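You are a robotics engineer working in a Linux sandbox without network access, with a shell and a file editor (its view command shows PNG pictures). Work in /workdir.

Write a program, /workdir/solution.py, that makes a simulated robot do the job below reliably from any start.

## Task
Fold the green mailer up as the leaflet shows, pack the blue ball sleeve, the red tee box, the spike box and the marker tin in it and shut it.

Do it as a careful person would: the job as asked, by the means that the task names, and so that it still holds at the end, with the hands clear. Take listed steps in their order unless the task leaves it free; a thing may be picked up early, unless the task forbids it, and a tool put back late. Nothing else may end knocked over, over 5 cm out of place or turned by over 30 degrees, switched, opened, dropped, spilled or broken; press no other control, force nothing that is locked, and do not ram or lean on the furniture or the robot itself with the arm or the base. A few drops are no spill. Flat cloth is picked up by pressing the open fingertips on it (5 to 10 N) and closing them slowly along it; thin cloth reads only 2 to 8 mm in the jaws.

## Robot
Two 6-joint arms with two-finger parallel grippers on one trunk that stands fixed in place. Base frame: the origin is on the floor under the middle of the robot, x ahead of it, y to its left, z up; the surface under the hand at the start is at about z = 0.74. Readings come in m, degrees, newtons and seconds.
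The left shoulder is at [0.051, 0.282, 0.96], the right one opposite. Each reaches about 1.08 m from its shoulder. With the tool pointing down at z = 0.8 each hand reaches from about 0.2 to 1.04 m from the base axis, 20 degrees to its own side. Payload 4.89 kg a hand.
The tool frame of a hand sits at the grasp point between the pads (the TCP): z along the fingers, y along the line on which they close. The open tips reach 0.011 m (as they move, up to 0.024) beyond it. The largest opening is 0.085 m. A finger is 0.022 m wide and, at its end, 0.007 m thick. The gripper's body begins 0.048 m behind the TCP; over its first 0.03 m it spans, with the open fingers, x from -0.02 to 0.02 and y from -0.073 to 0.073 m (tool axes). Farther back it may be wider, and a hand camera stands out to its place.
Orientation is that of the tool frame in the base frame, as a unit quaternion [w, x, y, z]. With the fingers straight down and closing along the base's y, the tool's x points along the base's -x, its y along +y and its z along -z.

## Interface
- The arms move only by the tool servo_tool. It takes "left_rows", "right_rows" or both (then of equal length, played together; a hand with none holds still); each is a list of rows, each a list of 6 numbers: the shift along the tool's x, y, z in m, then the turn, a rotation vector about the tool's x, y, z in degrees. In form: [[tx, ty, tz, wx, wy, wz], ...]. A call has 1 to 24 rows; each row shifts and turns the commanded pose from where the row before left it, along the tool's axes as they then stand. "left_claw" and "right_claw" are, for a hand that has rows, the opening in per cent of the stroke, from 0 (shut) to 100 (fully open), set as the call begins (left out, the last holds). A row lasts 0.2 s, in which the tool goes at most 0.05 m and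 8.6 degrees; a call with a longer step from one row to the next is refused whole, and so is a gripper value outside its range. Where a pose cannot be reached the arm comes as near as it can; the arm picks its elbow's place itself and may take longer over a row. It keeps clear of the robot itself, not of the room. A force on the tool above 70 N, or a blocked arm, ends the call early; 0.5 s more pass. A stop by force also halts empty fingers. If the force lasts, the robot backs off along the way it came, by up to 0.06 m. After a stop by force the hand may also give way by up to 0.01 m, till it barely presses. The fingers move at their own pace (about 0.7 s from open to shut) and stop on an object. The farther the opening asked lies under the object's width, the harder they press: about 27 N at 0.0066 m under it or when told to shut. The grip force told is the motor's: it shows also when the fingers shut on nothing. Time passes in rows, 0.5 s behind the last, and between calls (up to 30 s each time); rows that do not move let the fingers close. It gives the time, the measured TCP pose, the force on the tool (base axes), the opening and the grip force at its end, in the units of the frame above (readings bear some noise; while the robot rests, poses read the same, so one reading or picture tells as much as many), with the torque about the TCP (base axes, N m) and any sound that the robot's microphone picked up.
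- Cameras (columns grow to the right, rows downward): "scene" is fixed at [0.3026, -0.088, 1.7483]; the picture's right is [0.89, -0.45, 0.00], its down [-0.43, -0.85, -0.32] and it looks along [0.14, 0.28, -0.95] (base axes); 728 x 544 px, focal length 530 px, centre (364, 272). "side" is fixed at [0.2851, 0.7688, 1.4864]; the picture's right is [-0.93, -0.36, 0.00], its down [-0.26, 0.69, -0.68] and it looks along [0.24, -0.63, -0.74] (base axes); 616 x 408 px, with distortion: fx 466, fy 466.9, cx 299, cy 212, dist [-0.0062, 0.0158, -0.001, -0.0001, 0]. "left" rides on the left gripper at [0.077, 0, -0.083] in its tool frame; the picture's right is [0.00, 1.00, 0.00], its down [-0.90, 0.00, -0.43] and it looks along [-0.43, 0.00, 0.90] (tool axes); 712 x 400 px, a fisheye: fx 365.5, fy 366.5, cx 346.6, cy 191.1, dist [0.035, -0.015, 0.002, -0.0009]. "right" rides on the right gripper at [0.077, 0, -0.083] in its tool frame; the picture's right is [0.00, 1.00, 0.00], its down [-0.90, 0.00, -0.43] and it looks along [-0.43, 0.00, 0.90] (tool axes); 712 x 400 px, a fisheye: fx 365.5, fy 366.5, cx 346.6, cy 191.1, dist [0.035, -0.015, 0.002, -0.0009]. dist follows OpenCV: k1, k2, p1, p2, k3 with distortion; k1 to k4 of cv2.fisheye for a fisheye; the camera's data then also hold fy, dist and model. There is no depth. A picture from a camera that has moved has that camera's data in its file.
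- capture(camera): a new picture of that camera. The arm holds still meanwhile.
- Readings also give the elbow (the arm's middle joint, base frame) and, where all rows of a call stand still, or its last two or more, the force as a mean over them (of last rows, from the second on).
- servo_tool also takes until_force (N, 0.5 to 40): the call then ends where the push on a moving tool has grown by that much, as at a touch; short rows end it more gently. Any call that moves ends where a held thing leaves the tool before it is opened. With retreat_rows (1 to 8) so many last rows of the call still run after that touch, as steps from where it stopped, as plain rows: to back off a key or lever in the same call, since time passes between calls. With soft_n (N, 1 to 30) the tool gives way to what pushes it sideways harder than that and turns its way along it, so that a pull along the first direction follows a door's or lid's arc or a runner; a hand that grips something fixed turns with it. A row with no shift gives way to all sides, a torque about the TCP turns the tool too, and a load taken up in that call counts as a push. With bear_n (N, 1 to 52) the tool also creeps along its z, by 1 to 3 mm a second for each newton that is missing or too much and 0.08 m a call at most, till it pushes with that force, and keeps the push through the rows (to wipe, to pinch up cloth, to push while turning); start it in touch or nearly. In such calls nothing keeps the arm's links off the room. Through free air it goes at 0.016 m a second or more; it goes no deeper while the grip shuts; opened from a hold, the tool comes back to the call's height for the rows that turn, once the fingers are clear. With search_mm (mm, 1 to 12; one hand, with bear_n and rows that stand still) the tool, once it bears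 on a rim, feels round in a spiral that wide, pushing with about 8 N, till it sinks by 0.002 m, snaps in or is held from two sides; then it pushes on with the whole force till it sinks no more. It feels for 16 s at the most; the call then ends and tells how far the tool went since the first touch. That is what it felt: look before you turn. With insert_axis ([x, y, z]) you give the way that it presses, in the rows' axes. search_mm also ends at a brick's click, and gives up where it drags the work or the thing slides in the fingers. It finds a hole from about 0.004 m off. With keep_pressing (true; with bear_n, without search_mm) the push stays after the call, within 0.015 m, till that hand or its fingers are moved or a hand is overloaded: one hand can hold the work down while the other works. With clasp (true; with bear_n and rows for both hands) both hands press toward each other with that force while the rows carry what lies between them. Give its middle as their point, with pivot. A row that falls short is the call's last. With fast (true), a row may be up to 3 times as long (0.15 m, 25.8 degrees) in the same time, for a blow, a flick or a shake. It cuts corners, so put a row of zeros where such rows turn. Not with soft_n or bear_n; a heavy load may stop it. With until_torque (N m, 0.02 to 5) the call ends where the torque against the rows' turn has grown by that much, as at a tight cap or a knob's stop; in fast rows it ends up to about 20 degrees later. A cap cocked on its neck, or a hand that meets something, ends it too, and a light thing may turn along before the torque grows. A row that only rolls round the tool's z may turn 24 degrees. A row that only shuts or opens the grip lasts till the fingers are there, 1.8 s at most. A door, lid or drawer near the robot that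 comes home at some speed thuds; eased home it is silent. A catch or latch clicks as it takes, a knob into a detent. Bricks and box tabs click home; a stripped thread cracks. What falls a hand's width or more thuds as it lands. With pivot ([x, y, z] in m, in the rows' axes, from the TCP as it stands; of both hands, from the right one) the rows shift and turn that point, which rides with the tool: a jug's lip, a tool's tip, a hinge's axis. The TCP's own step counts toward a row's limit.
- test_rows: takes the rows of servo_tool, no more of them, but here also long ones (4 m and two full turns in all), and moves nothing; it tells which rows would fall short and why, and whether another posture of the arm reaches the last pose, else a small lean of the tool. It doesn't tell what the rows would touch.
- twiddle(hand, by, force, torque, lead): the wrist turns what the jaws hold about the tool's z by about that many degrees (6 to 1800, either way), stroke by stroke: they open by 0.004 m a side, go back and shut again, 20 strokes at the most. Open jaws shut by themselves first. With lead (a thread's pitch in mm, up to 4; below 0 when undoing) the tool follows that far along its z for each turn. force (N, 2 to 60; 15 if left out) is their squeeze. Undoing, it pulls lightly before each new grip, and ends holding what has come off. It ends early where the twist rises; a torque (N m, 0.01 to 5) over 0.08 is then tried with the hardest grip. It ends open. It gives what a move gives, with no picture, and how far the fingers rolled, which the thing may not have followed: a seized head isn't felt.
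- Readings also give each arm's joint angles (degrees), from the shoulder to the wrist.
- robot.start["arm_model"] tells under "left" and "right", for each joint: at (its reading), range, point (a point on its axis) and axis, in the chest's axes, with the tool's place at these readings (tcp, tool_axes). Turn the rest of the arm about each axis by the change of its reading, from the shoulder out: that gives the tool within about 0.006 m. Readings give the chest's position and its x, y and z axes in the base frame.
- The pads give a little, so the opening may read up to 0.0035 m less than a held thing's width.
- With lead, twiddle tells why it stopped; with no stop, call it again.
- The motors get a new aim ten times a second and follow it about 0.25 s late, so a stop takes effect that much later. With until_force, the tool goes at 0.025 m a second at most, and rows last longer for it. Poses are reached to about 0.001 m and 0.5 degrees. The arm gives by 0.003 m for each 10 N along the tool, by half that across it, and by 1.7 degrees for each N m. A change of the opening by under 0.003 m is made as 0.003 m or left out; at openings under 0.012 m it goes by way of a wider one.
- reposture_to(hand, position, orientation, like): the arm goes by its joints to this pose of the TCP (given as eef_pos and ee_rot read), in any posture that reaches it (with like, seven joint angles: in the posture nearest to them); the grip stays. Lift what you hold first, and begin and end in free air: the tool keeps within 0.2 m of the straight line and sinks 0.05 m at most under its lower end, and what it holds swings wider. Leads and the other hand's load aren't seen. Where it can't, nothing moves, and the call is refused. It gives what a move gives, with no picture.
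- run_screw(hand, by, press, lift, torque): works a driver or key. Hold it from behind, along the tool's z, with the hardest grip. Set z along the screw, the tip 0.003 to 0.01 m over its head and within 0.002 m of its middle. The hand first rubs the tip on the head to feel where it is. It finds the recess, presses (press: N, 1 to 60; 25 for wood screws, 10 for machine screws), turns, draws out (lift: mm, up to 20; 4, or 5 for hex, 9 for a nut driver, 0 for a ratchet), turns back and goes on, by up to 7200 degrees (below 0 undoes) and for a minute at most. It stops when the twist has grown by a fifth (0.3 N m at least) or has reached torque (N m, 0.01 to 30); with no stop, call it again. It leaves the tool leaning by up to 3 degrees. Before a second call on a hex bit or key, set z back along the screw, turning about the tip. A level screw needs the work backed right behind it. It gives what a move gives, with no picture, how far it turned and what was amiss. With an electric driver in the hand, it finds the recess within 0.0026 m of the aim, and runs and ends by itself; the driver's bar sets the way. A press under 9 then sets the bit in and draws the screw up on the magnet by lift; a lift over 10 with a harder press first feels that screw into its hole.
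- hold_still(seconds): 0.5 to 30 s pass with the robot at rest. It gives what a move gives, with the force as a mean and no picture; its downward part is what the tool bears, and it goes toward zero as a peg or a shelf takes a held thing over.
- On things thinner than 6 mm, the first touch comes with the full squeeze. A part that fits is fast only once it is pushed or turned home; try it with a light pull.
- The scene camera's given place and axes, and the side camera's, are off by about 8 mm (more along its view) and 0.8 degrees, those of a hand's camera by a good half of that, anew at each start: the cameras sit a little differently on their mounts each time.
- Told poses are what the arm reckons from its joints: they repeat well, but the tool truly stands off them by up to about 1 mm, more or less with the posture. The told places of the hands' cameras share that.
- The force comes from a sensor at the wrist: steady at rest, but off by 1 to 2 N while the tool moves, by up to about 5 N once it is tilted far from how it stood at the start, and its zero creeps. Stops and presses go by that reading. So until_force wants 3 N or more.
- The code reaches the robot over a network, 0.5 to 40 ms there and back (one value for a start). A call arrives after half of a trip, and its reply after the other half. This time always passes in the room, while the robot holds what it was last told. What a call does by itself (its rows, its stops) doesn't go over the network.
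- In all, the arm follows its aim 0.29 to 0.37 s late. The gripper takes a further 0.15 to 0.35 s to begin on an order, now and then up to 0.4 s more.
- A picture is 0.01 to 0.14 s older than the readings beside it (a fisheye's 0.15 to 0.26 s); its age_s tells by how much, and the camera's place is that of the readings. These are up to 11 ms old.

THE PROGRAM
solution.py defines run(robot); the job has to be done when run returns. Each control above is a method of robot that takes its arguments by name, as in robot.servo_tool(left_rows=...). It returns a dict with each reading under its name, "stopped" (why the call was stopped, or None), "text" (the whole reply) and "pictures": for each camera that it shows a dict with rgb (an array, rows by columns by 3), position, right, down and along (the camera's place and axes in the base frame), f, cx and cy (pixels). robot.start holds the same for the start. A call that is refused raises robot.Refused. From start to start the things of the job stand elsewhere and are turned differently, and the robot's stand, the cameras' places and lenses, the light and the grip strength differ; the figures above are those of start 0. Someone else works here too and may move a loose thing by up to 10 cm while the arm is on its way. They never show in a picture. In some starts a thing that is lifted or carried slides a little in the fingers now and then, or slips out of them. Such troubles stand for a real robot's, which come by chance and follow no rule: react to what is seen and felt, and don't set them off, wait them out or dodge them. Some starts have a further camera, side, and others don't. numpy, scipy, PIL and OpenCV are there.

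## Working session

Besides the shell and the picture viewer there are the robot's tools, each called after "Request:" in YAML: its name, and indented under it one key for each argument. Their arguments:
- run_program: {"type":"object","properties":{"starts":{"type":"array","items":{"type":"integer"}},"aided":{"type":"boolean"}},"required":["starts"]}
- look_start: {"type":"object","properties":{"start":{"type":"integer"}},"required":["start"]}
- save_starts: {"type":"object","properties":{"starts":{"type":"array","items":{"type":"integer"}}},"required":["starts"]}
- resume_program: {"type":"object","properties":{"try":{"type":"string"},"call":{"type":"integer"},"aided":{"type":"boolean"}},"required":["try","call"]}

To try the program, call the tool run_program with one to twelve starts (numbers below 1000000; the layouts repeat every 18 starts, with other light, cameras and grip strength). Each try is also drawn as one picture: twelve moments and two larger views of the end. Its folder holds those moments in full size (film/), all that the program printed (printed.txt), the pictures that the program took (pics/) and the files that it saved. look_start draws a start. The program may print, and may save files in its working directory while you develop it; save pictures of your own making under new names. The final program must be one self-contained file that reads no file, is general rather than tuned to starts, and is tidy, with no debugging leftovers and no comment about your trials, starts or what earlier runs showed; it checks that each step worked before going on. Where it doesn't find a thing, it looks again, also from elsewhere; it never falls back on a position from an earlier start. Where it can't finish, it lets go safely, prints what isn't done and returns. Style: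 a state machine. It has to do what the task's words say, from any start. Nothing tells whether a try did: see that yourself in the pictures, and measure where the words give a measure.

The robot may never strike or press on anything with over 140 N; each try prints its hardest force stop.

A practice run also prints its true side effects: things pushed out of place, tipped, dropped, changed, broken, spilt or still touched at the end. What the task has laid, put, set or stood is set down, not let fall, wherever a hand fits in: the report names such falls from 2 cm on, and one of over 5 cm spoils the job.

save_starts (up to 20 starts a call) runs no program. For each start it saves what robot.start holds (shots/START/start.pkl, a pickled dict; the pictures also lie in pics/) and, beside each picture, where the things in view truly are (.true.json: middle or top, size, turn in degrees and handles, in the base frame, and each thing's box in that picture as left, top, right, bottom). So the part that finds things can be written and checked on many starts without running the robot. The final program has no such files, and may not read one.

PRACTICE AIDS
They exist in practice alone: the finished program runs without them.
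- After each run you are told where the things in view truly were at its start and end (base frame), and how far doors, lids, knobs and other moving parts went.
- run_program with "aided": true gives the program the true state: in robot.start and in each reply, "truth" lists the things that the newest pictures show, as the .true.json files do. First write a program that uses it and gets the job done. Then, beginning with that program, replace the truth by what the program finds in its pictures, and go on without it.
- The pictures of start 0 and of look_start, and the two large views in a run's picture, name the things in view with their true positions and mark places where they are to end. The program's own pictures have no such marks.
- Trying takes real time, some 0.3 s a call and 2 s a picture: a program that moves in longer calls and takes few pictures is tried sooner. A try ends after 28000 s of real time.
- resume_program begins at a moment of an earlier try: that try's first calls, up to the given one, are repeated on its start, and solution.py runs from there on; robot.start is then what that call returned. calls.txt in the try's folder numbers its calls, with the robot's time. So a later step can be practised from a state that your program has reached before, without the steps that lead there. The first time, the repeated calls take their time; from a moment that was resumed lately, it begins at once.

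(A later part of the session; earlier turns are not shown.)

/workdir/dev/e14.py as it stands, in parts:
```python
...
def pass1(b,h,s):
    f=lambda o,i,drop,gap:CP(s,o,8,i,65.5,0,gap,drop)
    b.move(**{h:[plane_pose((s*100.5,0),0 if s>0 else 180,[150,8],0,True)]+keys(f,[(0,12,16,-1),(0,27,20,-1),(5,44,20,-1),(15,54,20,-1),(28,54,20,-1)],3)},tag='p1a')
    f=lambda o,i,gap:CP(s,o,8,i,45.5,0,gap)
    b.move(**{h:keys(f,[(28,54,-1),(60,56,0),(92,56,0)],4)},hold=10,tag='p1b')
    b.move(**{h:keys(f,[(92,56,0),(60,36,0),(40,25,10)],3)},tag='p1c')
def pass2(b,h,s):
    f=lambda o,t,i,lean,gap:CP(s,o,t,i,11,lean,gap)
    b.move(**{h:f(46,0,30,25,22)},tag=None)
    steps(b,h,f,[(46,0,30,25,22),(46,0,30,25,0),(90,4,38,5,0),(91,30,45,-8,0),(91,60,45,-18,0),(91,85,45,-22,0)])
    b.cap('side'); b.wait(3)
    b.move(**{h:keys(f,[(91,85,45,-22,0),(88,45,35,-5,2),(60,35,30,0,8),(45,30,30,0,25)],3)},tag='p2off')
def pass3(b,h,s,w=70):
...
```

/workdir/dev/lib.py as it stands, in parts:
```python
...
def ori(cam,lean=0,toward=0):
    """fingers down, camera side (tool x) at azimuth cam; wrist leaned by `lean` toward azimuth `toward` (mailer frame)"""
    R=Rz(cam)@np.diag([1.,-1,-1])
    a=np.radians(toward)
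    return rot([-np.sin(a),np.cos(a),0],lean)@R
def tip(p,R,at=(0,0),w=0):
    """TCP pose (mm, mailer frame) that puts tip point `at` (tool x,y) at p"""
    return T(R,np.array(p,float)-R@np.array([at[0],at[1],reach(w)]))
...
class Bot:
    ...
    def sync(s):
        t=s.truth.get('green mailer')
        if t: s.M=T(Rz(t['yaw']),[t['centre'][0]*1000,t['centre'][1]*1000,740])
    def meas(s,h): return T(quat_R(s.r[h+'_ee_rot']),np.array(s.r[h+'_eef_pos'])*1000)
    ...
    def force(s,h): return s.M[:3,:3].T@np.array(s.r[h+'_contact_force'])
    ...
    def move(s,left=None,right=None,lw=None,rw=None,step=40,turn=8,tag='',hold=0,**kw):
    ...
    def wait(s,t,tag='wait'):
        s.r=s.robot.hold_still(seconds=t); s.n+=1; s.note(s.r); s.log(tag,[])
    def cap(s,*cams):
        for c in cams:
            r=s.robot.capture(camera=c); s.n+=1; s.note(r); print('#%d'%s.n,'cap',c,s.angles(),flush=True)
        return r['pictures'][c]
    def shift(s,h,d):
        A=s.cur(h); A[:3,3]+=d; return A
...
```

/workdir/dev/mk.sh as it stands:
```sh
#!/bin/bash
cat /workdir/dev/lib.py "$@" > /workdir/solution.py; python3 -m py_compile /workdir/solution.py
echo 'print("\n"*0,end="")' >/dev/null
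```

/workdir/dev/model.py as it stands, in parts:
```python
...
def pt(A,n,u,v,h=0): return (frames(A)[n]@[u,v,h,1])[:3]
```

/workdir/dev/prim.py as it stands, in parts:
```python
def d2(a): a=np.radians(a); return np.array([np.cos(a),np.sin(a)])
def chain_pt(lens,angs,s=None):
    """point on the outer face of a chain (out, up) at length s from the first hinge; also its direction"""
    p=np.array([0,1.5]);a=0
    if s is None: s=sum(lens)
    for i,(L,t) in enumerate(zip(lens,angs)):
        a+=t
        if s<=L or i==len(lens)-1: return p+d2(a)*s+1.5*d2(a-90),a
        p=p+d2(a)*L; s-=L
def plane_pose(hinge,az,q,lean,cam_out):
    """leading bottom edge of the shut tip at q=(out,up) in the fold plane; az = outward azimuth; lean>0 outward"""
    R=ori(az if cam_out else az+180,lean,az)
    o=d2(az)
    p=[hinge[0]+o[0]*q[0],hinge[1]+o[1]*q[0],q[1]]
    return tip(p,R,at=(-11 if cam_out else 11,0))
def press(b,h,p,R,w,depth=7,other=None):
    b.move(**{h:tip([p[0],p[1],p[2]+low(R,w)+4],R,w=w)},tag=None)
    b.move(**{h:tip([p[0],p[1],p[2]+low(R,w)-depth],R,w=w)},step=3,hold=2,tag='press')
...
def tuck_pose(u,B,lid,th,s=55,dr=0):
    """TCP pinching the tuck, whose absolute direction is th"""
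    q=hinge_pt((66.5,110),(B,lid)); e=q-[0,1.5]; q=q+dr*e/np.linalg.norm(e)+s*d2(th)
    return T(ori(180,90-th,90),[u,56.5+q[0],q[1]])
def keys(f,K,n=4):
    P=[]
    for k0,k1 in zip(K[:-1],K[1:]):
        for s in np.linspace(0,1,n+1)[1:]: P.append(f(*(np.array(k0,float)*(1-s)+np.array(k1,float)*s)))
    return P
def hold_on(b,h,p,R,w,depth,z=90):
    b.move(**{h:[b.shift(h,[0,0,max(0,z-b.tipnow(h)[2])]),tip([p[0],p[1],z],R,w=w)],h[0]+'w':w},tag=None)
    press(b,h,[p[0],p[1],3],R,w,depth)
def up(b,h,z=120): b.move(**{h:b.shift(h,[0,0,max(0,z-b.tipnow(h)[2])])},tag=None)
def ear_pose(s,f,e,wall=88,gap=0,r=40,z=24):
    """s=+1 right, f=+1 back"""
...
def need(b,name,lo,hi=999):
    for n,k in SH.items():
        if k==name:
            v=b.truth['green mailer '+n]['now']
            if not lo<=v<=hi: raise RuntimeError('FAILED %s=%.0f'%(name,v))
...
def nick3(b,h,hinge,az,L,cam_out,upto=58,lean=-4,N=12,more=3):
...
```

View /workdir/v/top.png

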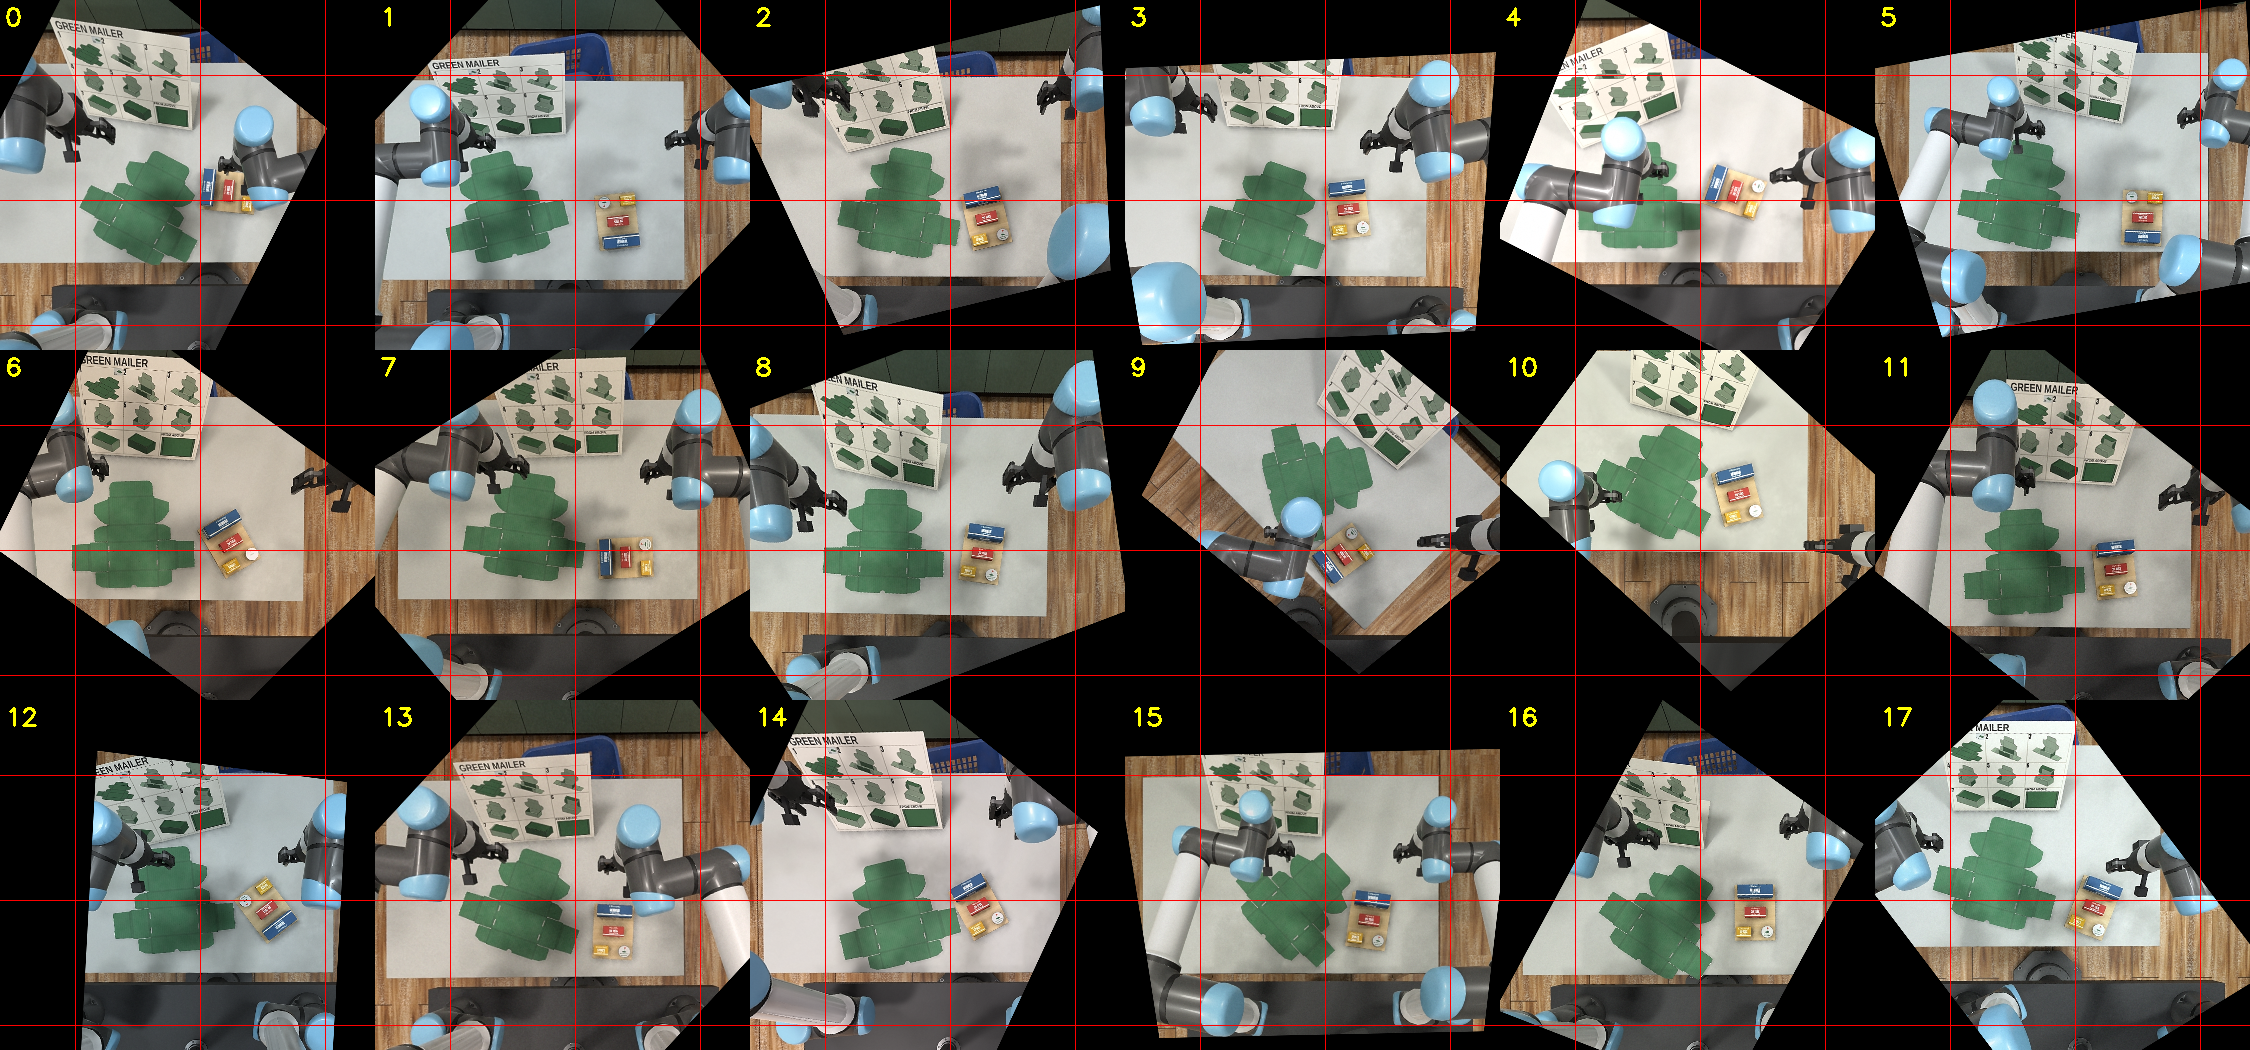

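```bash
cd /workdir/dev; cat >> lib.py <<'E'
import builtins
def print(*a,**k):
    k.pop('flush',None)
    with open('log.txt','a') as f: builtins.print(*a,file=f,**k)
def start_no(): return int(os.getcwd().split('start')[-1].split('_')[0])
E
cat >> prim.py <<'E'
def nick4(b,h,hinge,az,L,cam_out,upto=60,lean=-3,N=20):
    P=lambda q:plane_pose(hinge,az,np.array(q,float),lean,cam_out)
    o=np.append(d2(az),0)
    for k in range(3):
        b.move(**{h:[P([L+9,25]),P([L+9,4]),P([L+7,-0.4])]},step=49,tag=None)
        r=L-3
        b.move(**{h:P([r,-0.4])},step=5,hold=0,tag='edge')
        for j in range(4):
            n=b.force(h)@o
            if n>N-4: break
            r-=min(4,(N-n)/3.5)
            b.move(**{h:P([r,-0.4])},hold=0,tag='edge+')
        n=b.force(h)@o; e=r+n/3.5-L
        f=lambda a:P(np.array([e,1.5])+(L-n/3.5-min(a/20,1))*d2(a)+1.9*d2(a-90))
        b.move(**{h:keys(f,[(0,),(upto,)],10)},tag='lift')
        if np.linalg.norm(b.force(h))>6: break
        b.move(**{h:P([L+9,60])},tag='again')
    q=np.array([0,1.5])+(L+8)*d2(upto-6)
    b.move(**{h:[P(q),P([L+10,q[1]])]},tag='free')
def ear2(b,h,s,f,upto=160,dwell=8):
    E=lambda e,gap=0:ear_pose(s,f,e,gap=gap)
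    A=E(-32,12); pre=A.copy(); pre[:3,3]+=[s*45,0,0]; hi=pre.copy(); hi[2,3]+=90
    b.move(**{h:[hi,pre,A]},step=49,tag=None)
    b.move(**{h:keys(E,[(-32,),(upto,)],16)},hold=0,tag='ear'); b.wait(dwell)
    P=keys(E,[(upto,0),(88,6)],5); Q=P[-1].copy(); Q[:3,3]+=[s*30,0,0]; Z=Q.copy(); Z[2,3]+=90
    b.move(**{h:P+[Q,Z]},step=49,tag='off')
E
sed -n '1,/^def run/p' e14.py | head -n -1 > side.py
cat > e16.py <<'E'
def run(robot):
    b=Bot(robot)
    thF,thB,N={4:(157,157,20),22:(160,160,20),40:(157,160,25),58:(162,163,16)}[start_no()]
    H=(28,-56.5)
    b.move(right=plane_pose(H,-90,[74,60],-3,True),left=tip([15,22,60],ori(135,35,135)),lw=0,rw=0,step=49,tag='go')
    press(b,'left',[15,22,3],ori(135,35,135),0,14)
    nick4(b,'right',H,-90,65,True,N=N); need(b,'F',15)
    def FP(a,s,lean): return plane_pose(H,-90,chain_pt([65],[a],s)[0],lean,True)
    def FE(a,drop): return plane_pose(H,-90,chain_pt([65],[a],65)[0]-[0,drop],0,True)
    b.move(right=[plane_pose(H,-90,[68,12],0,True)]+keys(FE,[(25,16),(90,14)],5)+keys(FP,[(90,51,0),(thF,53,0)],7),hold=0,tag='F'); b.wait(9)
    b.move(right=keys(FP,[(thF,53,0),(80,56,5)],6),tag='back')
    b.move(right=b.shift('right',[0,-10,80]),left=b.shift('left',[-30,30,110]),step=49); b.sync()
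    R2=ori(-45,35,-45)
    b.move(left=plane_pose((-20,233),90,[67,130],-3,False),right=tip([0,185,130],R2),step=49,tag='go')
    press(b,'right',[0,185,3],R2,0,14)
    nick4(b,'left',(-20,233),90,60,False,N=N); need(b,'tuck',15)
    RR=ori(0,10,0); V=ori(180); u=-10; w=70
    b.move(right=[b.shift('right',[0,0,110]),tip([195,0,120],RR,w=85)],rw=85,left=[b.shift('left',[0,0,30]),tip([u,296-w/2,80],V,w=w)],lw=w,step=49,tag='go')
    press(b,'right',[195,0,3],RR,85,9); b.sync()
    f=lambda a,dz:tip([u,233+60*np.cos(np.radians(a))+1.5-w/2,1.5+60*np.sin(np.radians(a))-dz],V,w=w)
    b.move(left=[tip([u,296-w/2,10],V,w=w)]+keys(f,[(20,12),(25,17),(85,25)],4),hold=0,tag='raise')
    b.move(left=tuck_pose(u,0,0,90),lw=0,hold=4,tag='pinch')
    TP=lambda *a,**k:tuck_pose(u,*a,**k)
    b.move(left=keys(TP,[(0,0,90),(15,6,90),(60,8,92),(105,6,95),(138,6,105)],4),hold=0,tag='swing')
    up(b,'right',120)
    RP=ori(0,15,0)
    WP=lambda a,gap=0:tip(pt({'B':a},'B',55,56.5+52,-1.5-gap),RP,at=(-11,7))
    Z=WP(135); Z[2,3]+=70
    b.move(right=[Z,WP(135,8)],rw=0,step=49,tag='over')
    b.move(right=keys(WP,[(135,8),(thB,0)],5),left=keys(TP,[(138,6,105),(thB-7,-13,108)],5),hold=0,tag='Bpress'); b.wait(9)
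    b.move(right=keys(WP,[(thB,0),(135,8)],3)+[Z],left=keys(TP,[(thB-7,-13,108),(135,3,105)],3),tag='off')
    b.move(right=tip([195,0,120],RR,w=85),rw=85,step=49,tag=None); b.sync()
    press(b,'right',[195,0,3],RR,85,9)
    b.move(left=keys(TP,[(135,3,105),(92,2,105),(92,0,90)],4),hold=0,tag='d')
    b.move(lw=50,hold=3,tag='open')
    b.move(left=b.shift('left',[0,0,60]),tag='up')
    b.cap('side'); b.sync(); need(b,'B',70); need(b,'F',70)
    b.move(left=[b.shift('left',[-170,0,0])],lw=0,step=49,tag=None)
    ear2(b,'left',-1,1); ear2(b,'left',-1,-1)
    up(b,'right',120)
    hold_on(b,'left',[-195,0],ori(180,10,180),85,9); b.sync()
    b.move(rw=0,tag=None)
    ear2(b,'right',1,1); ear2(b,'right',1,-1)
    R=ori(0); P=lambda v,z:tip([20,v,z],R)
    b.move(right=[P(-100,110),P(-100,52)],step=49,tag=None)
    b.move(right=P(-58-7+2.5,52),step=8,hold=1,tag='F up')
    b.move(right=[P(-100,52),P(-100,110),P(-100,280),P(140,280),P(140,215)],step=49,tag='F off')
    b.move(right=P(58+7-28,215),step=14,hold=1,tag='B up')
    b.move(right=[P(120,215),P(120,280),tip([150,-20,280],R)],step=49,tag='B off')
    b.last={}; b.cap('side')
    b.watch=['tR','iR']; h='right'; s=1
    R=ori(180,10,180)
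    up(b,'left',110); b.cmd['left']=b.meas('left')
    b.move(left=[tip([-45,-8,110],R)],lw=0,right=[plane_pose((s*175,0),0,[72,110],-4,True)],step=49,tag='go')
    press(b,'left',[-45,-8,3],R,0,10); b.sync()
    nick3(b,h,(s*175,0),0,65.5,True,N=9,more=2)
    pass1(b,h,s); pass2(b,h,s); pass3(b,h,s)
    b.last={}; b.cap('side','right')
E
./mk.sh model.py prim.py side.py e16.py
```

```text
(no output)
```

Request:
run_program:
  starts: [4,22,40,58]
  aided: true

```text
start 4: the program ran to its end; ended at 274 s after 126 calls; force stops 2, the hardest at 78 N; side effects: prize box left dust is still touched; picture: runs/030_start4/film.png
truly, at the start (base frame, m): green mailer middle [0.429, 0.252, 0.741], turned -90.0 degrees; blue ball sleeve middle [0.549, -0.045, 0.772], turned -19.0 degrees; green mailer inside top [0.433, 0.252, 0.743], turned -90.0 degrees; red tee box middle [0.524, -0.119, 0.76], turned -19.0 degrees; spike box middle [0.457, -0.178, 0.762], turned -19.0 degrees; marker tin middle [0.543, -0.207, 0.759], turned -19.0 degrees; prize goods board middle [0.524, -0.119, 0.744], turned -19.0 degrees; green mailer back wall middle [0.519, 0.252, 0.741], turned to -0.0 degrees (shut 90.0, open 0.0); green mailer right back ear middle [0.518, 0.13, 0.741], turned to 0.0 degrees (shut 90.0, open 0.0); green mailer lid middle [0.608, 0.253, 0.741], turned to -0.0 degrees (shut 90.0, open 0.0); green mailer right lid wing middle [0.608, 0.138, 0.741], turned to 0.0 degrees (shut 90.0, open 0.0); green mailer right outer wall middle [0.43, 0.118, 0.741], turned to -0.0 degrees (shut 90.0, open 0.0); green mailer right wall top middle [0.43, 0.081, 0.741], turned to 0.0 degrees (shut 90.0, open 0.0); green mailer left back ear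 middle [0.517, 0.375, 0.741], turned to 0.0 degrees (shut 90.0, open 0.0); green mailer tuck flap middle [0.692, 0.253, 0.741], turned to -0.0 degrees (shut 90.0, open 0.0); green mailer right inner wall middle [0.43, 0.044, 0.741], turned to 0.0 degrees (shut 90.0, open 0.0)
truly, at the end (base frame, m): green mailer middle [0.508, 0.199, 0.741], turned -52.0 degrees; blue ball sleeve middle [0.551, -0.086, 0.772], turned -13.0 degrees; green mailer inside top [0.511, 0.201, 0.743], turned -52.0 degrees; red tee box middle [0.535, -0.163, 0.76], turned -13.0 degrees; spike box middle [0.474, -0.228, 0.762], turned -13.0 degrees; marker tin middle [0.563, -0.248, 0.759], turned -13.0 degrees; green mailer left back ear middle [0.473, 0.294, 0.774], turned to 93.5 degrees (shut 90.0, open 0.0); green mailer left front ear middle [0.407, 0.246, 0.782], turned to 84.2 degrees (shut 90.0, open 0.0); green mailer left outer wall middle [0.425, 0.305, 0.742], turned to 0.1 degrees (shut 90.0, open 0.0); green mailer left lid wing middle [0.472, 0.299, 0.863], turned to 63.8 degrees (shut 90.0, open 0.0); green mailer left wall top middle [0.402, 0.334, 0.742], turned to -0.3 degrees (shut 90.0, open 0.0); green mailer left inner wall middle [0.379, 0.362, 0.742], turned to 0.4 degrees (shut 90.0, open 0.0); green mailer front wall middle [0.451, 0.154, 0.771], turned to 61.1 degrees (shut 90.0, open 0.0); green mailer right front ear middle [0.528, 0.092, 0.782], turned to 92.5 degrees (shut 90.0, open 0.0); green mailer back wall middle [0.552, 0.234, 0.775], turned to 89.9 degrees (shut 90.0, open 0.0); green mailer lid middle [0.552, 0.234, 0.863], turned to 0.8 degrees (shut 90.0, open 0.0)
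truly, parts that move: green mailer back wall turns from 90 (shut) to 0 (open) degrees: -0 at the start, -0 to 149 on the way, 89.9 at the end; green mailer right back ear turns from 90 (shut) to 0 (open) degrees: 0 at the start, -31.2 to 152.5 on the way, 89.8 at the end; green mailer lid turns from 90 (shut) to 0 (open) degrees: -0 at the start, -11 to 9.4 on the way, 0.8 at the end; green mailer right lid wing turns from 90 (shut) to 0 (open) degrees: 0 at the start, -0.8 to 136.4 on the way, 78.1 at the end; green mailer right outer wall turns from 90 (shut) to 0 (open) degrees: -0 at the start, -1.3 to 2.6 on the way, 0.3 at the end; green mailer right wall top turns from 90 (shut) to 0 (open) degrees: 0 at the start, -0.6 to 6.4 on the way, 1 at the end; green mailer left back ear turns from 90 (shut) to 0 (open) degrees: 0 at the start, -14.3 to 158.3 on the way, 93.5 at the end; green mailer tuck flap turns from 90 (shut) to 0 (open) degrees: -0 at the start, -39.7 to 89.5 on the way, 5.3 at the end

start 22: the program crashed; ended at 36 s after 28 calls; force stops 1, the hardest at 70 N; side effects: prize box is still touched; picture: runs/030_start22/film.png
truly, at the start (base frame, m): green mailer middle [0.429, 0.252, 0.741], turned -90.0 degrees; blue ball sleeve middle [0.549, -0.045, 0.772], turned -19.0 degrees; green mailer inside top [0.433, 0.252, 0.743], turned -90.0 degrees; red tee box middle [0.524, -0.119, 0.76], turned -19.0 degrees; spike box middle [0.457, -0.178, 0.762], turned -19.0 degrees; marker tin middle [0.543, -0.207, 0.759], turned -19.0 degrees; prize goods board middle [0.524, -0.119, 0.744], turned -19.0 degrees; green mailer lid middle [0.608, 0.253, 0.741], turned to -0.0 degrees (shut 90.0, open 0.0); green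 mailer tuck flap middle [0.692, 0.253, 0.741], turned to -0.0 degrees (shut 90.0, open 0.0); green mailer left lid wing middle [0.607, 0.367, 0.741], turned to 0.0 degrees (shut 90.0, open 0.0); mailer leaflet middle [0.863, 0.317, 0.873], turned -69.0 degrees; green mailer back wall middle [0.519, 0.252, 0.741], turned to -0.0 degrees (shut 90.0, open 0.0); green mailer right lid wing middle [0.608, 0.138, 0.741], turned to 0.0 degrees (shut 90.0, open 0.0); green mailer left back ear middle [0.517, 0.375, 0.741], turned to 0.0 degrees (shut 90.0, open 0.0); green mailer right back ear middle [0.518, 0.13, 0.741], turned to 0.0 degrees (shut 90.0, open 0.0); green mailer left outer wall middle [0.429, 0.387, 0.741], turned to -0.0 degrees (shut 90.0, open 0.0)
truly, at the end (base frame, m): green mailer middle [0.45, 0.254, 0.741], turned -91.0 degrees; blue ball sleeve middle [0.549, -0.045, 0.772], turned -19.0 degrees; green mailer inside top [0.454, 0.254, 0.743], turned -91.0 degrees; red tee box middle [0.524, -0.119, 0.76], turned -19.0 degrees; spike box middle [0.457, -0.178, 0.762], turned -19.0 degrees; marker tin middle [0.543, -0.207, 0.759], turned -19.0 degrees; green mailer back wall middle [0.54, 0.252, 0.741], turned to 0.0 degrees (shut 90.0, open 0.0); green mailer front wall middle [0.36, 0.256, 0.742], turned to 0.8 degrees (shut 90.0, open 0.0); green mailer right outer wall middle [0.447, 0.119, 0.742], turned to 0.0 degrees (shut 90.0, open 0.0); green mailer right back ear middle [0.536, 0.13, 0.742], turned to 0.2 degrees (shut 90.0, open 0.0); green mailer right front ear middle [0.359, 0.133, 0.742], turned to 0.0 degrees (shut 90.0, open 0.0); green mailer left outer wall middle [0.452, 0.388, 0.742], turned to 0.0 degrees (shut 90.0,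 open 0.0); green mailer left back ear middle [0.541, 0.375, 0.742], turned to 0.0 degrees (shut 90.0, open 0.0); green mailer lid middle [0.628, 0.25, 0.741], turned to -0.0 degrees (shut 90.0, open 0.0); green mailer left front ear middle [0.364, 0.378, 0.742], turned to 0.0 degrees (shut 90.0, open 0.0); green mailer right wall top middle [0.447, 0.083, 0.742], turned to -0.0 degrees (shut 90.0, open 0.0)
truly, parts that move: green mailer lid turns from 90 (shut) to 0 (open) degrees: -0 at the start, -0 to -0 on the way, -0 at the end; green mailer tuck flap turns from 90 (shut) to 0 (open) degrees: -0 at the start, -0 to -0 on the way, -0 at the end; green mailer left lid wing turns from 90 (shut) to 0 (open) degrees: 0 at the start, 0 to 0 on the way, 0 at the end; green mailer back wall turns from 90 (shut) to 0 (open) degrees: -0 at the start, -0 to 0.1 on the way, 0 at the end; green mailer right lid wing turns from 90 (shut) to 0 (open) degrees: 0 at the start, 0 to 0 on the way, 0 at the end; green mailer left back ear turns from 90 (shut) to 0 (open) degrees: 0 at the start, 0 to 0 on the way, 0 at the end; green mailer right back ear turns from 90 (shut) to 0 (open) degrees: 0 at the start, 0 to 0.2 on the way, 0.2 at the end; green mailer left outer wall turns from 90 (shut) to 0 (open) degrees: -0 at the start, -0 to 0.3 on the way, 0 at the end
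Traceback (most recent call last):
  File "solution.py", line 373, in run
    nick4(b,'right',H,-90,65,True,N=N); need(b,'F',15)
                                        ~~~~^^^^^^^^^^
  File "solution.py", line 268, in need
    if not lo<=v<=hi: raise RuntimeError('FAILED %s=%.0f'%(name,v))
                      ^^^^^^^^^^^^^^^^^^^^^^^^^^^^^^^^^^^^^^^^^^^^^
RuntimeError: FAILED F=1

start 40: the program ran to its end; ended at 254 s after 109 calls; force stops 1, the hardest at 80 N; side effects: prize box left dust is still touched; picture: runs/030_start40/film.png
truly, at the start (base frame, m): green mailer middle [0.429, 0.252, 0.741], turned -90.0 degrees; blue ball sleeve middle [0.549, -0.045, 0.772], turned -19.0 degrees; green mailer inside top [0.433, 0.252, 0.743], turned -90.0 degrees; red tee box middle [0.524, -0.119, 0.76], turned -19.0 degrees; spike box middle [0.457, -0.178, 0.762], turned -19.0 degrees; marker tin middle [0.543, -0.207, 0.759], turned -19.0 degrees; prize goods board middle [0.524, -0.119, 0.744], turned -19.0 degrees; mailer leaflet middle [0.863, 0.317, 0.873], turned -69.0 degrees; green mailer tuck flap middle [0.692, 0.253, 0.741], turned to -0.0 degrees (shut 90.0, open 0.0); green mailer lid middle [0.608, 0.253, 0.741], turned to -0.0 degrees (shut 90.0, open 0.0); green mailer left lid wing middle [0.607, 0.367, 0.741], turned to 0.0 degrees (shut 90.0, open 0.0); green mailer right lid wing middle [0.608, 0.138, 0.741], turned to 0.0 degrees (shut 90.0, open 0.0); green mailer back wall middle [0.519, 0.252, 0.741], turned to -0.0 degrees (shut 90.0, open 0.0); green mailer left back ear middle [0.517, 0.375, 0.741], turned to 0.0 degrees (shut 90.0, open 0.0); green mailer right inner wall middle [0.43, 0.044, 0.741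], turned to 0.0 degrees (shut 90.0, open 0.0); green mailer right back ear middle [0.518, 0.13, 0.741], turned to 0.0 degrees (shut 90.0, open 0.0)
truly, at the end (base frame, m): green mailer middle [0.419, 0.18, 0.741], turned -76.0 degrees; blue ball sleeve middle [0.554, -0.087, 0.772], turned -13.0 degrees; green mailer inside top [0.423, 0.181, 0.743], turned -76.0 degrees; red tee box middle [0.536, -0.162, 0.76], turned -14.0 degrees; spike box middle [0.474, -0.226, 0.762], turned -14.0 degrees; marker tin middle [0.562, -0.248, 0.759], turned -14.0 degrees; green mailer left back ear middle [0.428, 0.281, 0.774], turned to 93.9 degrees (shut 90.0, open 0.0); green mailer left lid wing middle [0.431, 0.286, 0.864], turned to 66.1 degrees (shut 90.0, open 0.0); green mailer right lid wing middle [0.504, 0.083, 0.863], turned to -0.8 degrees (shut 90.0, open 0.0); green mailer left front ear middle [0.363, 0.267, 0.776], turned to 89.1 degrees (shut 90.0, open 0.0); green mailer left outer wall middle [0.387, 0.311, 0.742], turned to 0.2 degrees (shut 90.0, open 0.0); green mailer right front ear middle [0.408, 0.079, 0.776], turned to 92.7 degrees (shut 90.0, open 0.0); green mailer left wall top middle [0.379, 0.347, 0.742], turned to -0.4 degrees (shut 90.0, open 0.0); green mailer right back ear middle [0.473, 0.093, 0.774], turned to 90.7 degrees (shut 90.0, open 0.0); green mailer lid middle [0.476, 0.194, 0.863], turned to 1.2 degrees (shut 90.0, open 0.0); green mailer left inner wall middle [0.37, 0.382, 0.742], turned to 0.5 degrees (shut 90.0, open 0.0)
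truly, parts that move: green mailer tuck flap turns from 90 (shut) to 0 (open) degrees: -0 at the start, -40.2 to 89.2 on the way, 5.2 at the end; green mailer lid turns from 90 (shut) to 0 (open) degrees: -0 at the start, -11 to 10 on the way, 1.2 at the end; green mailer left lid wing turns from 90 (shut) to 0 (open) degrees: 0 at the start, 0 to 104.6 on the way, 66.1 at the end; green mailer right lid wing turns from 90 (shut) to 0 (open) degrees: 0 at the start, -0.9 to 0.1 on the way, -0.8 at the end; green mailer back wall turns from 90 (shut) to 0 (open) degrees: -0 at the start, -0 to 152.4 on the way, 88.1 at the end; green mailer left back ear turns from 90 (shut) to 0 (open) degrees: 0 at the start, -20.5 to 158.2 on the way, 93.9 at the end; green mailer right inner wall turns from 90 (shut) to 0 (open) degrees: 0 at the start, 0 to 27.5 on the way, 6.4 at the end; green mailer right back ear turns from 90 (shut) to 0 (open) degrees: 0 at the start, -44.5 to 153.6 on the way, 90.7 at the end

start 58: the program ran to its end; ended at 271 s after 135 calls; force stops 0; side effects: prize box flap is still touched; prize box left dust is still touched; prize box right inner is still touched; prize box left side is still touched; prize box left roll is still touched; prize box left inner is still touched; picture: runs/030_start58/film.png
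truly, at the start (base frame, m): green mailer middle [0.429, 0.252, 0.741], turned -90.0 degrees; blue ball sleeve middle [0.549, -0.045, 0.772], turned -19.0 degrees; green mailer inside top [0.433, 0.252, 0.743], turned -90.0 degrees; red tee box middle [0.524, -0.119, 0.76], turned -19.0 degrees; spike box middle [0.457, -0.178, 0.762], turned -19.0 degrees; marker tin middle [0.543, -0.207, 0.759], turned -19.0 degrees; prize goods board middle [0.524, -0.119, 0.744], turned -19.0 degrees; green mailer lid middle [0.608, 0.253, 0.741], turned to -0.0 degrees (shut 90.0, open 0.0); green mailer back wall middle [0.519, 0.252, 0.741], turned to -0.0 degrees (shut 90.0, open 0.0); green mailer right lid wing middle [0.608, 0.138, 0.741], turned to 0.0 degrees (shut 90.0, open 0.0); green mailer tuck flap middle [0.692, 0.253, 0.741], turned to -0.0 degrees (shut 90.0, open 0.0); green mailer right back ear middle [0.518, 0.13, 0.741], turned to 0.0 degrees (shut 90.0, open 0.0); green mailer left lid wing middle [0.607, 0.367, 0.741], turned to 0.0 degrees (shut 90.0, open 0.0); green mailer left back ear middle [0.517, 0.375, 0.741], turned to 0.0 degrees (shut 90.0, open 0.0); mailer leaflet middle [0.863, 0.317, 0.873], turned -69.0 degrees; green mailer right outer wall middle [0.43, 0.118, 0.741], turned to -0.0 degrees (shut 90.0, open 0.0)
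truly, at the end (base frame, m): green mailer middle [0.296, 0.244, 0.8], turned -167.0 degrees; blue ball sleeve middle [0.549, -0.046, 0.772], turned -19.0 degrees; green mailer inside top [0.298, 0.24, 0.801], turned -167.0 degrees; red tee box middle [0.524, -0.12, 0.76], turned -19.0 degrees; spike box middle [0.457, -0.179, 0.762], turned -19.0 degrees; marker tin middle [0.543, -0.208, 0.759], turned -19.0 degrees; green mailer left wall top middle [0.444, 0.278, 0.741], turned to -0.1 degrees (shut 90.0, open 0.0); green mailer left outer wall middle [0.408, 0.27, 0.741], turned to 35.8 degrees (shut 90.0, open 0.0); green mailer left inner wall middle [0.48, 0.286, 0.742], turned to 0.7 degrees (shut 90.0, open 0.0); green mailer left lid wing middle [0.431, 0.258, 0.803], turned to 42.3 degrees (shut 90.0, open 0.0); green mailer left front ear middle [0.387, 0.337, 0.766], turned to -61.9 degrees (shut 90.0, open 0.0); green mailer right back ear middle [0.245, 0.191, 0.89], turned to 79.0 degrees (shut 90.0, open 0.0); green mailer left back ear middle [0.387, 0.212, 0.784], turned to 150.6 degrees (shut 90.0, open 0.0); green mailer back wall middle [0.329, 0.186, 0.827], turned to 77.2 degrees (shut 90.0, open 0.0); green mailer right outer wall middle [0.217, 0.226, 0.893], turned to 56.8 degrees (shut 90.0, open 0.0); green mailer right lid wing middle [0.265, 0.211, 0.944], turned to 1.1 degrees (shut 90.0, open 0.0)
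truly, parts that move: green mailer lid turns from 90 (shut) to 0 (open) degrees: -0 at the start, -14.4 to 73.1 on the way, 73.1 at the end; green mailer back wall turns from 90 (shut) to 0 (open) degrees: -0 at the start, -0 to 157.4 on the way, 77.2 at the end; green mailer right lid wing turns from 90 (shut) to 0 (open) degrees: 0 at the start, 0 to 55.2 on the way, 1.1 at the end; green mailer tuck flap turns from 90 (shut) to 0 (open) degrees: -0 at the start, -140 to 89.3 on the way, -140 at the end; green mailer right back ear turns from 90 (shut) to 0 (open) degrees: 0 at the start, -62 to 122.3 on the way, 79 at the end; green mailer left lid wing turns from 90 (shut) to 0 (open) degrees: 0 at the start, 0 to 93.3 on the way, 42.3 at the end; green mailer left back ear turns from 90 (shut) to 0 (open) degrees: 0 at the start, -30.8 to 158.2 on the way, 150.6 at the end; green mailer right outer wall turns from 90 (shut) to 0 (open) degrees: -0 at the start, -0.2 to 89.9 on the way, 56.8 at the end
```

```bash
cd /workdir/runs; cut -c1-170 030_start22/log.txt
```

```text
#1 go t4 L [15.3 22.2 60.1] F[-0.  -0.8 -0.1] w0 R [  28.1 -141.4   60.4] F[-1.2 -0.3  0. ] w0 | 0 0 1 y-0 t0
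#3 press t8 L [15.1 22.7  8.7] F[-0.3 -6.7 42.5] w0 | 0 0 1 y-0 t0
#5 edge t10 R [  29.  -134.     0.6] F[ -0.3 -10.1   2.1] w0 | 0 0 1 y-0 t0 (l43)
#6 edge+ t11 R [  29.3 -132.8    0.6] F[  2.  -15.1   3.6] w0 | 0 1 1 y-0 t0 (l41)
   STOP 7 stopped in row 1 (left hand): the force on the tool passed its limit at 70 N (the readings are from after the stop); the commanded pose is now the measured one
#7 edge+ t12 R [  29.3 -131.2    0.6] F[-0.  -0.8  0.5] w0 | 0 4 1 y1 t0 (l4) stopped in row 1 (left hand): the force on the tool passed its limit at 70 N (the readings a
#8 edge+ t12 R [  27.2 -122.3    0.1] F[-0.7 -3.6  2.7] w0 | -1 12 1 y1 t0 (l4)
#9 edge+ t13 R [  27.  -119.3    0.1] F[-1.7 -5.4  3.2] w0 | -1 15 1 y-0 t0 (l4)
#10 lift t16 R [ 28.  -86.6  54.8] F[-0.5 -0.2  0.7] w0 | -1 16 1 y-0 t0 (l3)
#11 again t17 R [  27.7 -141.3   60.1] F[ 0.1  0.1 -0.1] w0 | -1 16 1 y-0 t0 (l3)
#13 edge t19 R [  27.7 -129.8   -0.1] F[-0.4 -2.1  3.8] w0 | -1 16 1 y-0 t0 (l3)
#14 edge+ t20 R [  28.  -125.7    0. ] F[-0.9 -1.9  3.5] w0 | -1 16 1 y-0 t0 (l4)
#15 edge+ t21 R [  27.7 -122.1    0.1] F[ 0.6 -2.4  4.1] w0 | -1 16 1 y-0 t0 (l3)
#16 edge+ t22 R [  27.7 -118.2    0.2] F[ 0.6 -4.   3.6] w0 | -1 16 1 y-0 t0 (l3)
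#17 edge+ t22 R [  27.5 -115.2   -0.1] F[ 0.1 -5.5  4. ] w0 | -2 20 1 y-1 t0 (l4)
#18 lift t25 R [ 27.5 -82.9  54.6] F[-0.8 -0.5  0.7] w0 | -2 21 1 y-1 t0 (l4)
#19 again t26 R [  27.6 -141.4   60.2] F[-0.4  0.3  0.8] w0 | -2 21 1 y-1 t0 (l3)
#21 edge t28 R [  27.4 -129.8    0.2] F[-0.  -2.4  4.2] w0 | -2 21 1 y-1 t0 (l4)
#22 edge+ t29 R [  27.7 -126.4    0. ] F[-0.9 -2.3  4.1] w0 | -2 21 1 y-1 t0 (l3)
#23 edge+ t30 R [  27.9 -121.7    0.2] F[-0.4 -2.7  3.9] w0 | -2 21 1 y-1 t0 (l3)
#24 edge+ t31 R [  27.7 -118.     0.2] F[-1.1 -2.8  3.7] w0 | -2 21 1 y-1 t0 (l4)
#25 edge+ t31 R [  27.7 -114.3    0.1] F[ 0.4 -3.4  4.3] w0 | -2 21 1 y-1 t0 (l3)
#26 lift t34 R [ 27.7 -82.8  55.1] F[-1.1 -0.3  0.2] w0 | -2 21 1 y-1 t0 (l4)
#27 again t35 R [  27.7 -141.9   60.2] F[-0.4  0.3 -0.1] w0 | -2 21 1 y-1 t0 (l3)
#28 free t36 R [  27.9 -142.7   60.7] F[-0.3  0.   0.2] w0 | -2 21 1 y-1 t0 (l3)
```

```bash
cd /workdir/runs; cut -c1-150 030_start4/log.txt | sed 's/ | .* t0//' | head -100
```

```text
#1 go t4 L [15.5 21.9 60.8] F[0.8 1.3 0.3] w0 R [  27.1 -141.4   60. ] F[ 0.   0.1 -0.3] w0
#3 press t8 L [15.4 22.2  8.7] F[ 3.4 -4.7 43.2] w0
#5 edge t10 R [  27.7 -133.6    0.7] F[ 0.6 -9.2  3.5] w0 (l43)
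#6 edge+ t11 R [  27.8 -132.4    0.9] F[  1.  -15.1   3.4] w0 (l42)
#7 edge+ t12 R [  28.  -131.7    0.6] F[  2.  -17.7   5.2] w0 (l41)
#8 lift t14 R [  28.  -100.9   56.8] F[  4.2 -13.2  12.7] w0 F=57 (l41)
#9 free t15 R [  27.8 -142.5   61.2] F[ 0.2  0.8 -0.6] w0 F=24 (l41)
#10 F t19 R [ 27.1 -22.4  31.2] F[  2.3 -10.1  16.4] w0 F=145 eFL=-20 eFR=-20 (l41)
#11 wait t28 F=150 eFL=-38 eFR=-38 (l41) (r10)
#12 back t30 R [ 27.8 -79.2  56. ] F[-0.2  1.  -0.2] w0 F=88 eFL=-18 eFR=-18 (l42)
#13  t31 L [-15.1  51.9 105.1] F[ 0.7  1.8 -0.1] w0 R [ 27.4 -88.4 135.1] F[ 0.1  0.4 -0.5] w0
#14 go t35 L [-19.9 310.6 130.5] F[ 1.  -0.2  0.5] w0 R [  0.  185.1 130.2] F[ 0.9  1.3 -1.4] w0
#16 press t39 R [ -0.2 185.7   8.8] F[ 5.3 -2.9 23.3] w0
#18 edge t42 L [-19.7 304.5   1.7] F[ 1.3 10.8  0.1] w0 (r24)
#19 edge+ t42 L [-20.8 303.6   2.5] F[-1.3 15.8  0. ] w0 (r25)
#20 edge+ t43 L [-21.1 303.1   2.9] F[-0.3 16.3  0.9] w0 tuck=2 (r25)
#21 lift t46 L [-20.4 269.7  48.8] F[1.  0.3 0.3] w0 tuck=4 (r24)
#22 again t47 L [-20.2 311.9  61. ] F[ 0.6 -0.3  0.9] w0 (r24)
#24 edge t49 L [-20.5 303.2   1.8] F[-0.3  7.7  0.7] w0 (r24)
#25 edge+ t50 L [-20.5 302.7   3.7] F[-0.2 15.8  1.6] w0 tuck=7 (r24)
#26 edge+ t51 L [-20.7 302.4   3.7] F[-0.3 16.3  1.7] w0 (r25)
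#27 lift t54 L [-20.5 271.2  50.5] F[0.6 5.7 2.7] w0 tuck=63 (r24)
#28 free t55 L [-20. 313.  58.] F[ 1.3 -0.7  0.2] w0 tuck=28 (r25)
#29 go t58 L [-10.  260.1  80.5] F[ 1.5 -0.9  0.6] w70 R [195.2   0.6 119.6] F[-0.1  0.5 -0.3] w85
#31 press t62 R [194.1   0.4   4.5] F[ 3.2 -4.5 23.2] w86
#32 raise t64 L [-10.2 205.4  38.6] F[0.2 3.  1.7] w71 tuck=83 (r23)
#33 pinch t66 L [-10.3 232.5  33.9] F[1.  0.8 1.5] w3 tuck=90 (r23)
#34 swing t70 L [ -8.9 -91.  142. ] F[3.8 0.9 1.4] w3 lid=9 tuck=-40 (r23)
#36 over t73 R [64.4 33.6 41.5] F[ 0.3  0.7 -0.7] w0 B=137 lid=8 eBR=-3 (l5)
#37 Bpress t74 L [-10.4 -92.8 140.9] F[-2.6 -6.2  4.2] w3 R [65.1 23.8 31.8] F[ 3.5 14.  21.8] w0 B=143 lid=-2 tuck=-34 eBR=-11
#38 wait t84 B=149 lid=-11 tuck=-31 eBR=-31 (l5) (r18)
#39 off t85 L [-10.  -80.8 153. ] F[ 0.1 -1.1  1.5] w3 R [ 65.   28.1 105.3] F[ 0.4  0.4 -1. ] w0 B=137 lid=0 eBR=-14
#42 press t90 R [193.9   0.4   4.8] F[ 0.7 -3.9 23. ] w86
#43 d t92 L [ -9.3  49.4 210.6] F[2.6 0.1 3.9] w3 tuck=-3 (r23)
#44 open t95 L [ -9.1  49.3 214.1] F[ 0.6 -0.3  0.3] w50 (r23)
#45 up t96 L [-10.   49.3 273. ] F[ 1.4 -0.2  0.2] w50 (r23)
#46 cap side
#49 ear t105 L [-64.1  31.2  27.4] F[-1.  -1.5 -0.3] w0 B=78 wL=92 eBL=158 oL=-2 oR=2 | 2 -4 6 y1 t3 (r24)
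#50 wait t114 | 2 -4 6 y1 t3 (r23)
#51 off t117 L [-145.1   17.6  118. ] F[ 1.1  0.7 -1.1] w0 wL=53 eBL=94 oL=-0 oR=0 (r23)
#53 ear t124 L [-64.9 -31.2  27.5] F[ 0.2  1.3 -0.2] w0 F=83 eFL=151 (r23)
#54 wait t132 (r22)
#55 off t135 L [-147.7  -18.1  118.1] F[ 1.   0.1 -0.3] w0 eFL=89 (r24)
#59 press t143 L [-195.1    0.4    4.2] F[ 4.8 -3.7 24.4] w86
#62 ear t152 R [64.  32.1 25.9] F[ 1.8  1.2 -1.2] w0 B=80 eBR=152 (l25)
#63 wait t160 (l25)
#64 off t164 R [145.2  18.1 115.9] F[ 1.1 -0.  -1.6] w0 eBR=90 (l25)
#66 ear t171 R [ 63.6 -29.5  25.2] F[ 1.2  1.  -0.6] w0 F=81 eFR=157 (l24)
#67 wait t179 (l24)
#68 off t182 R [147.7 -17.2 115.7] F[ 0.3  0.1 -1.5] w0 eFR=93 (l24)
#70 F up t187 R [ 19.3 -62.9  50.6] F[ 2.  -4.7  0.2] w0 F=92 (l22)
#71 F off t190 R [ 19.1 141.2 214.3] F[0.1 0.1 0.4] w0 (l22)
#72 B up t192 R [ 19.1  38.2 214.4] F[-0.4  1.4 -0.1] w0 B=92 lid=7 tuck=9 (l22)
#73 B off t195 R [148.8 -19.7 278.9] F[0.1 0.9 0.3] w0 B=89 F=89 tuck=5 (l23)
#74 cap side B=89 F=89 tuck=5 wL=53 eBL=94 eFL=89
#76 go t198 L [-45.   -8.  110.2] F[-0.3  0.9  0.1] w0 R [257.1   0.1 109.1] F[-0.2  0.7  0.4] w0 wL=89 | 53 -15 7 y4 t3
   STOP 77 stopped in row 3 (left hand): the force on the tool passed its limit at 70 N (the readings are from after the stop); the commanded pose is 
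   STOP 78 stopped in row 12 (left hand): the force on the tool passed its limit at 78 N (the readings are from after the stop); the commanded pose is
#78 press t202 L [-45.7  -3.   49.1] F[-1.8  0.4  5.1] w0 B=92 wL=84 tR? iR? stopped in row 12 (left hand): the force on the tool pass
#81 edge t205 R [250.4   0.5   0.8] F[8.3 0.4 6.7] w0 eBL=96 (l4)
#82 lift t209 R [239.3  -0.4  30.7] F[ 0.   0.2 -0.1] w0 wL=92 eBL=102 eFL=90 (l3)
#83 again t210 R [260.1   0.   34.3] F[ 0.2  0.5 -0.2] w0 (l3)
#85 edge t212 R [250.    0.2   0.7] F[4.6 0.1 6.7] w0
#86 edge+ t213 R [249.    0.    0.8] F[4.5 0.3 6.7] w0
#87 edge+ t214 R [247.7   0.4   0.8] F[3.8 0.4 6.8] w0
#88 edge+ t215 R [245.9   0.4   0.8] F[4.3 1.4 7.2] w0
#89 lift t218 R [236.6  -0.4  31.4] F[ 3.  -0.2  0.4] w0 wL=101 eBL=107 eFL=95 tR=6 iR=6
#90 again t218 R [259.6  -0.2  34. ] F[-0.5  0.9 -0.4] w0 wL=90 eBL=102 eFL=90 tR=0 iR=0
#92 edge t221 R [250.2   0.6   1. ] F[ 4.2 -0.3  6.1] w0 wL=89 (l3)
#93 edge+ t222 R [248.6   0.3   0.8] F[4.1 0.5 6.2] w0
#94 edge+ t223 R [247.5   0.6   0.7] F[4.4 0.5 6.2] w0
#95 edge+ t224 R [246.6   0.2   0.9] F[7.1 0.9 6.8] w0
#96 lift t226 R [235.8  -0.3  31.1] F[ 0.6  0.1 -0.4] w0 wL=92 eBL=104 eFL=91
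#97 again t227 R [259.8  -0.3  34.2] F[-0.9  0.2  0.2] w0 wL=90
#98 lift t229 R [215.2  -0.1  54.2] F[ 0.3  0.9 -0.3] w0 wL=87 eBL=101 eFL=88
#99 free t230 R [261.2  -0.1  58.5] F[0.1 0.3 0.4] w0 wL=86
#100 p1a t234 R [176.8  -0.5  81.4] F[ 0.4  0.4 -0.2] w0 wL=84 eBL=99 eBR=90 eFL=86
#101 p1b t238 R [ 73.4   3.5 100.8] F[36.1  1.  14.8] w0 lid=2 wL=107 eBL=110 eFL=101 eFR=93 tR? iR? (l30)
#102 p1c t240 R [192.2   0.   88.7] F[-0.6  0.3  0.4] w0 wL=94 eBL=102 eFL=93
#104 (46, 0, 30, 25, 0) t242 R [166.2  -0.1  59.7] F[ 0.9 -0.  -0.6] w0 (l3)
#105 (90, 4, 38, 5, 0) t244 R [104.9  -0.3  82.9] F[ 1.6  0.1 -0.8] w0 wL=85 wR=80 eBL=94 eFL=85 oL=3 tR? iR? | 6 29 7 y16 t3
#106 (91, 30, 45, -8, 0) t245 R [96.2 -0.1 79.9] F[1.3 1.1 0.2] w0 wL=82 wR=107 oL=1 tR? iR? | 5 31 4 y17 t1
#107 (91, 60, 45, -18, 0) t247 R [92.1  0.6 74.1] F[1.2 0.2 3.4] w0 F=87 wL=80 wR=128 tR? iR?
#108 (91, 85, 45, -22, 0) t248 R [91.1  0.2 71.8] F[ 0.4 -2.6 14.8] w0 wR=136 tR? iR?
#109 cap side tR? iR?
#110 wait t252 tR? iR? (r14)
#111 p2off t254 R [183.4  -0.1  72.3] F[-0.3  0.4  0. ] w0 wL=77 iR?
#113 at t259 R [183.2   0.2 105.2] F[0.4 0.1 0.7] w70 tR? iR?
#114 (50, 38, 30, 42, 0) t260 R [167.6  -0.3  96.9] F[0.4 0.7 0. ] w70 B=91 wR=78 tR? iR?
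#115 (90, 60, 45, 42, 0) t262 R [86.6 -0.4 64.3] F[ 0.3 -0.1  4.6] w72 wL=75 tR? iR?
#116 (92, 88, 45, 42, 0) t264 R [94.4 -0.5 40.9] F[ 0.5 -0.8  4.1] w72 F=65 wL=60 tR? iR?
#117 (91, 90, 60, 42, 0) t265 R [104.7  -0.6  33.3] F[ 0.  -1.1  2.8] w73 F=52 tR? iR? | 12 63 5 y29 t4
#118 sq34 t267 R [94.  -0.4 29. ] F[ 2.  -0.4  2.7] w34 F=42 wL=69 tR? iR? | -1 74 7 y32 t5
#119 sq22 t268 R [94.7  0.  26.4] F[1.  0.2 2.1] w21 F=35 tR? iR? | -5 80 8 y33 t7
#120 sq14 t269 R [96.4  0.4 23.7] F[0.  0.3 0.1] w14 F=61 lid=1 wL=65 tR? iR?
#121 shut t271 R [96.6  0.2 22.5] F[0.4 1.  0.4] w6 tR? iR?
#122 cap side tR? iR?
#123 open t273 R [96.6  0.2 23.3] F[-0.4  0.5  0.1] w30 tR? iR?
#125 cap side B=90 F=61 wL=64 eBL=94 eFL=84 eFR=92 tR? iR?
#126 cap right tR? iR?
```

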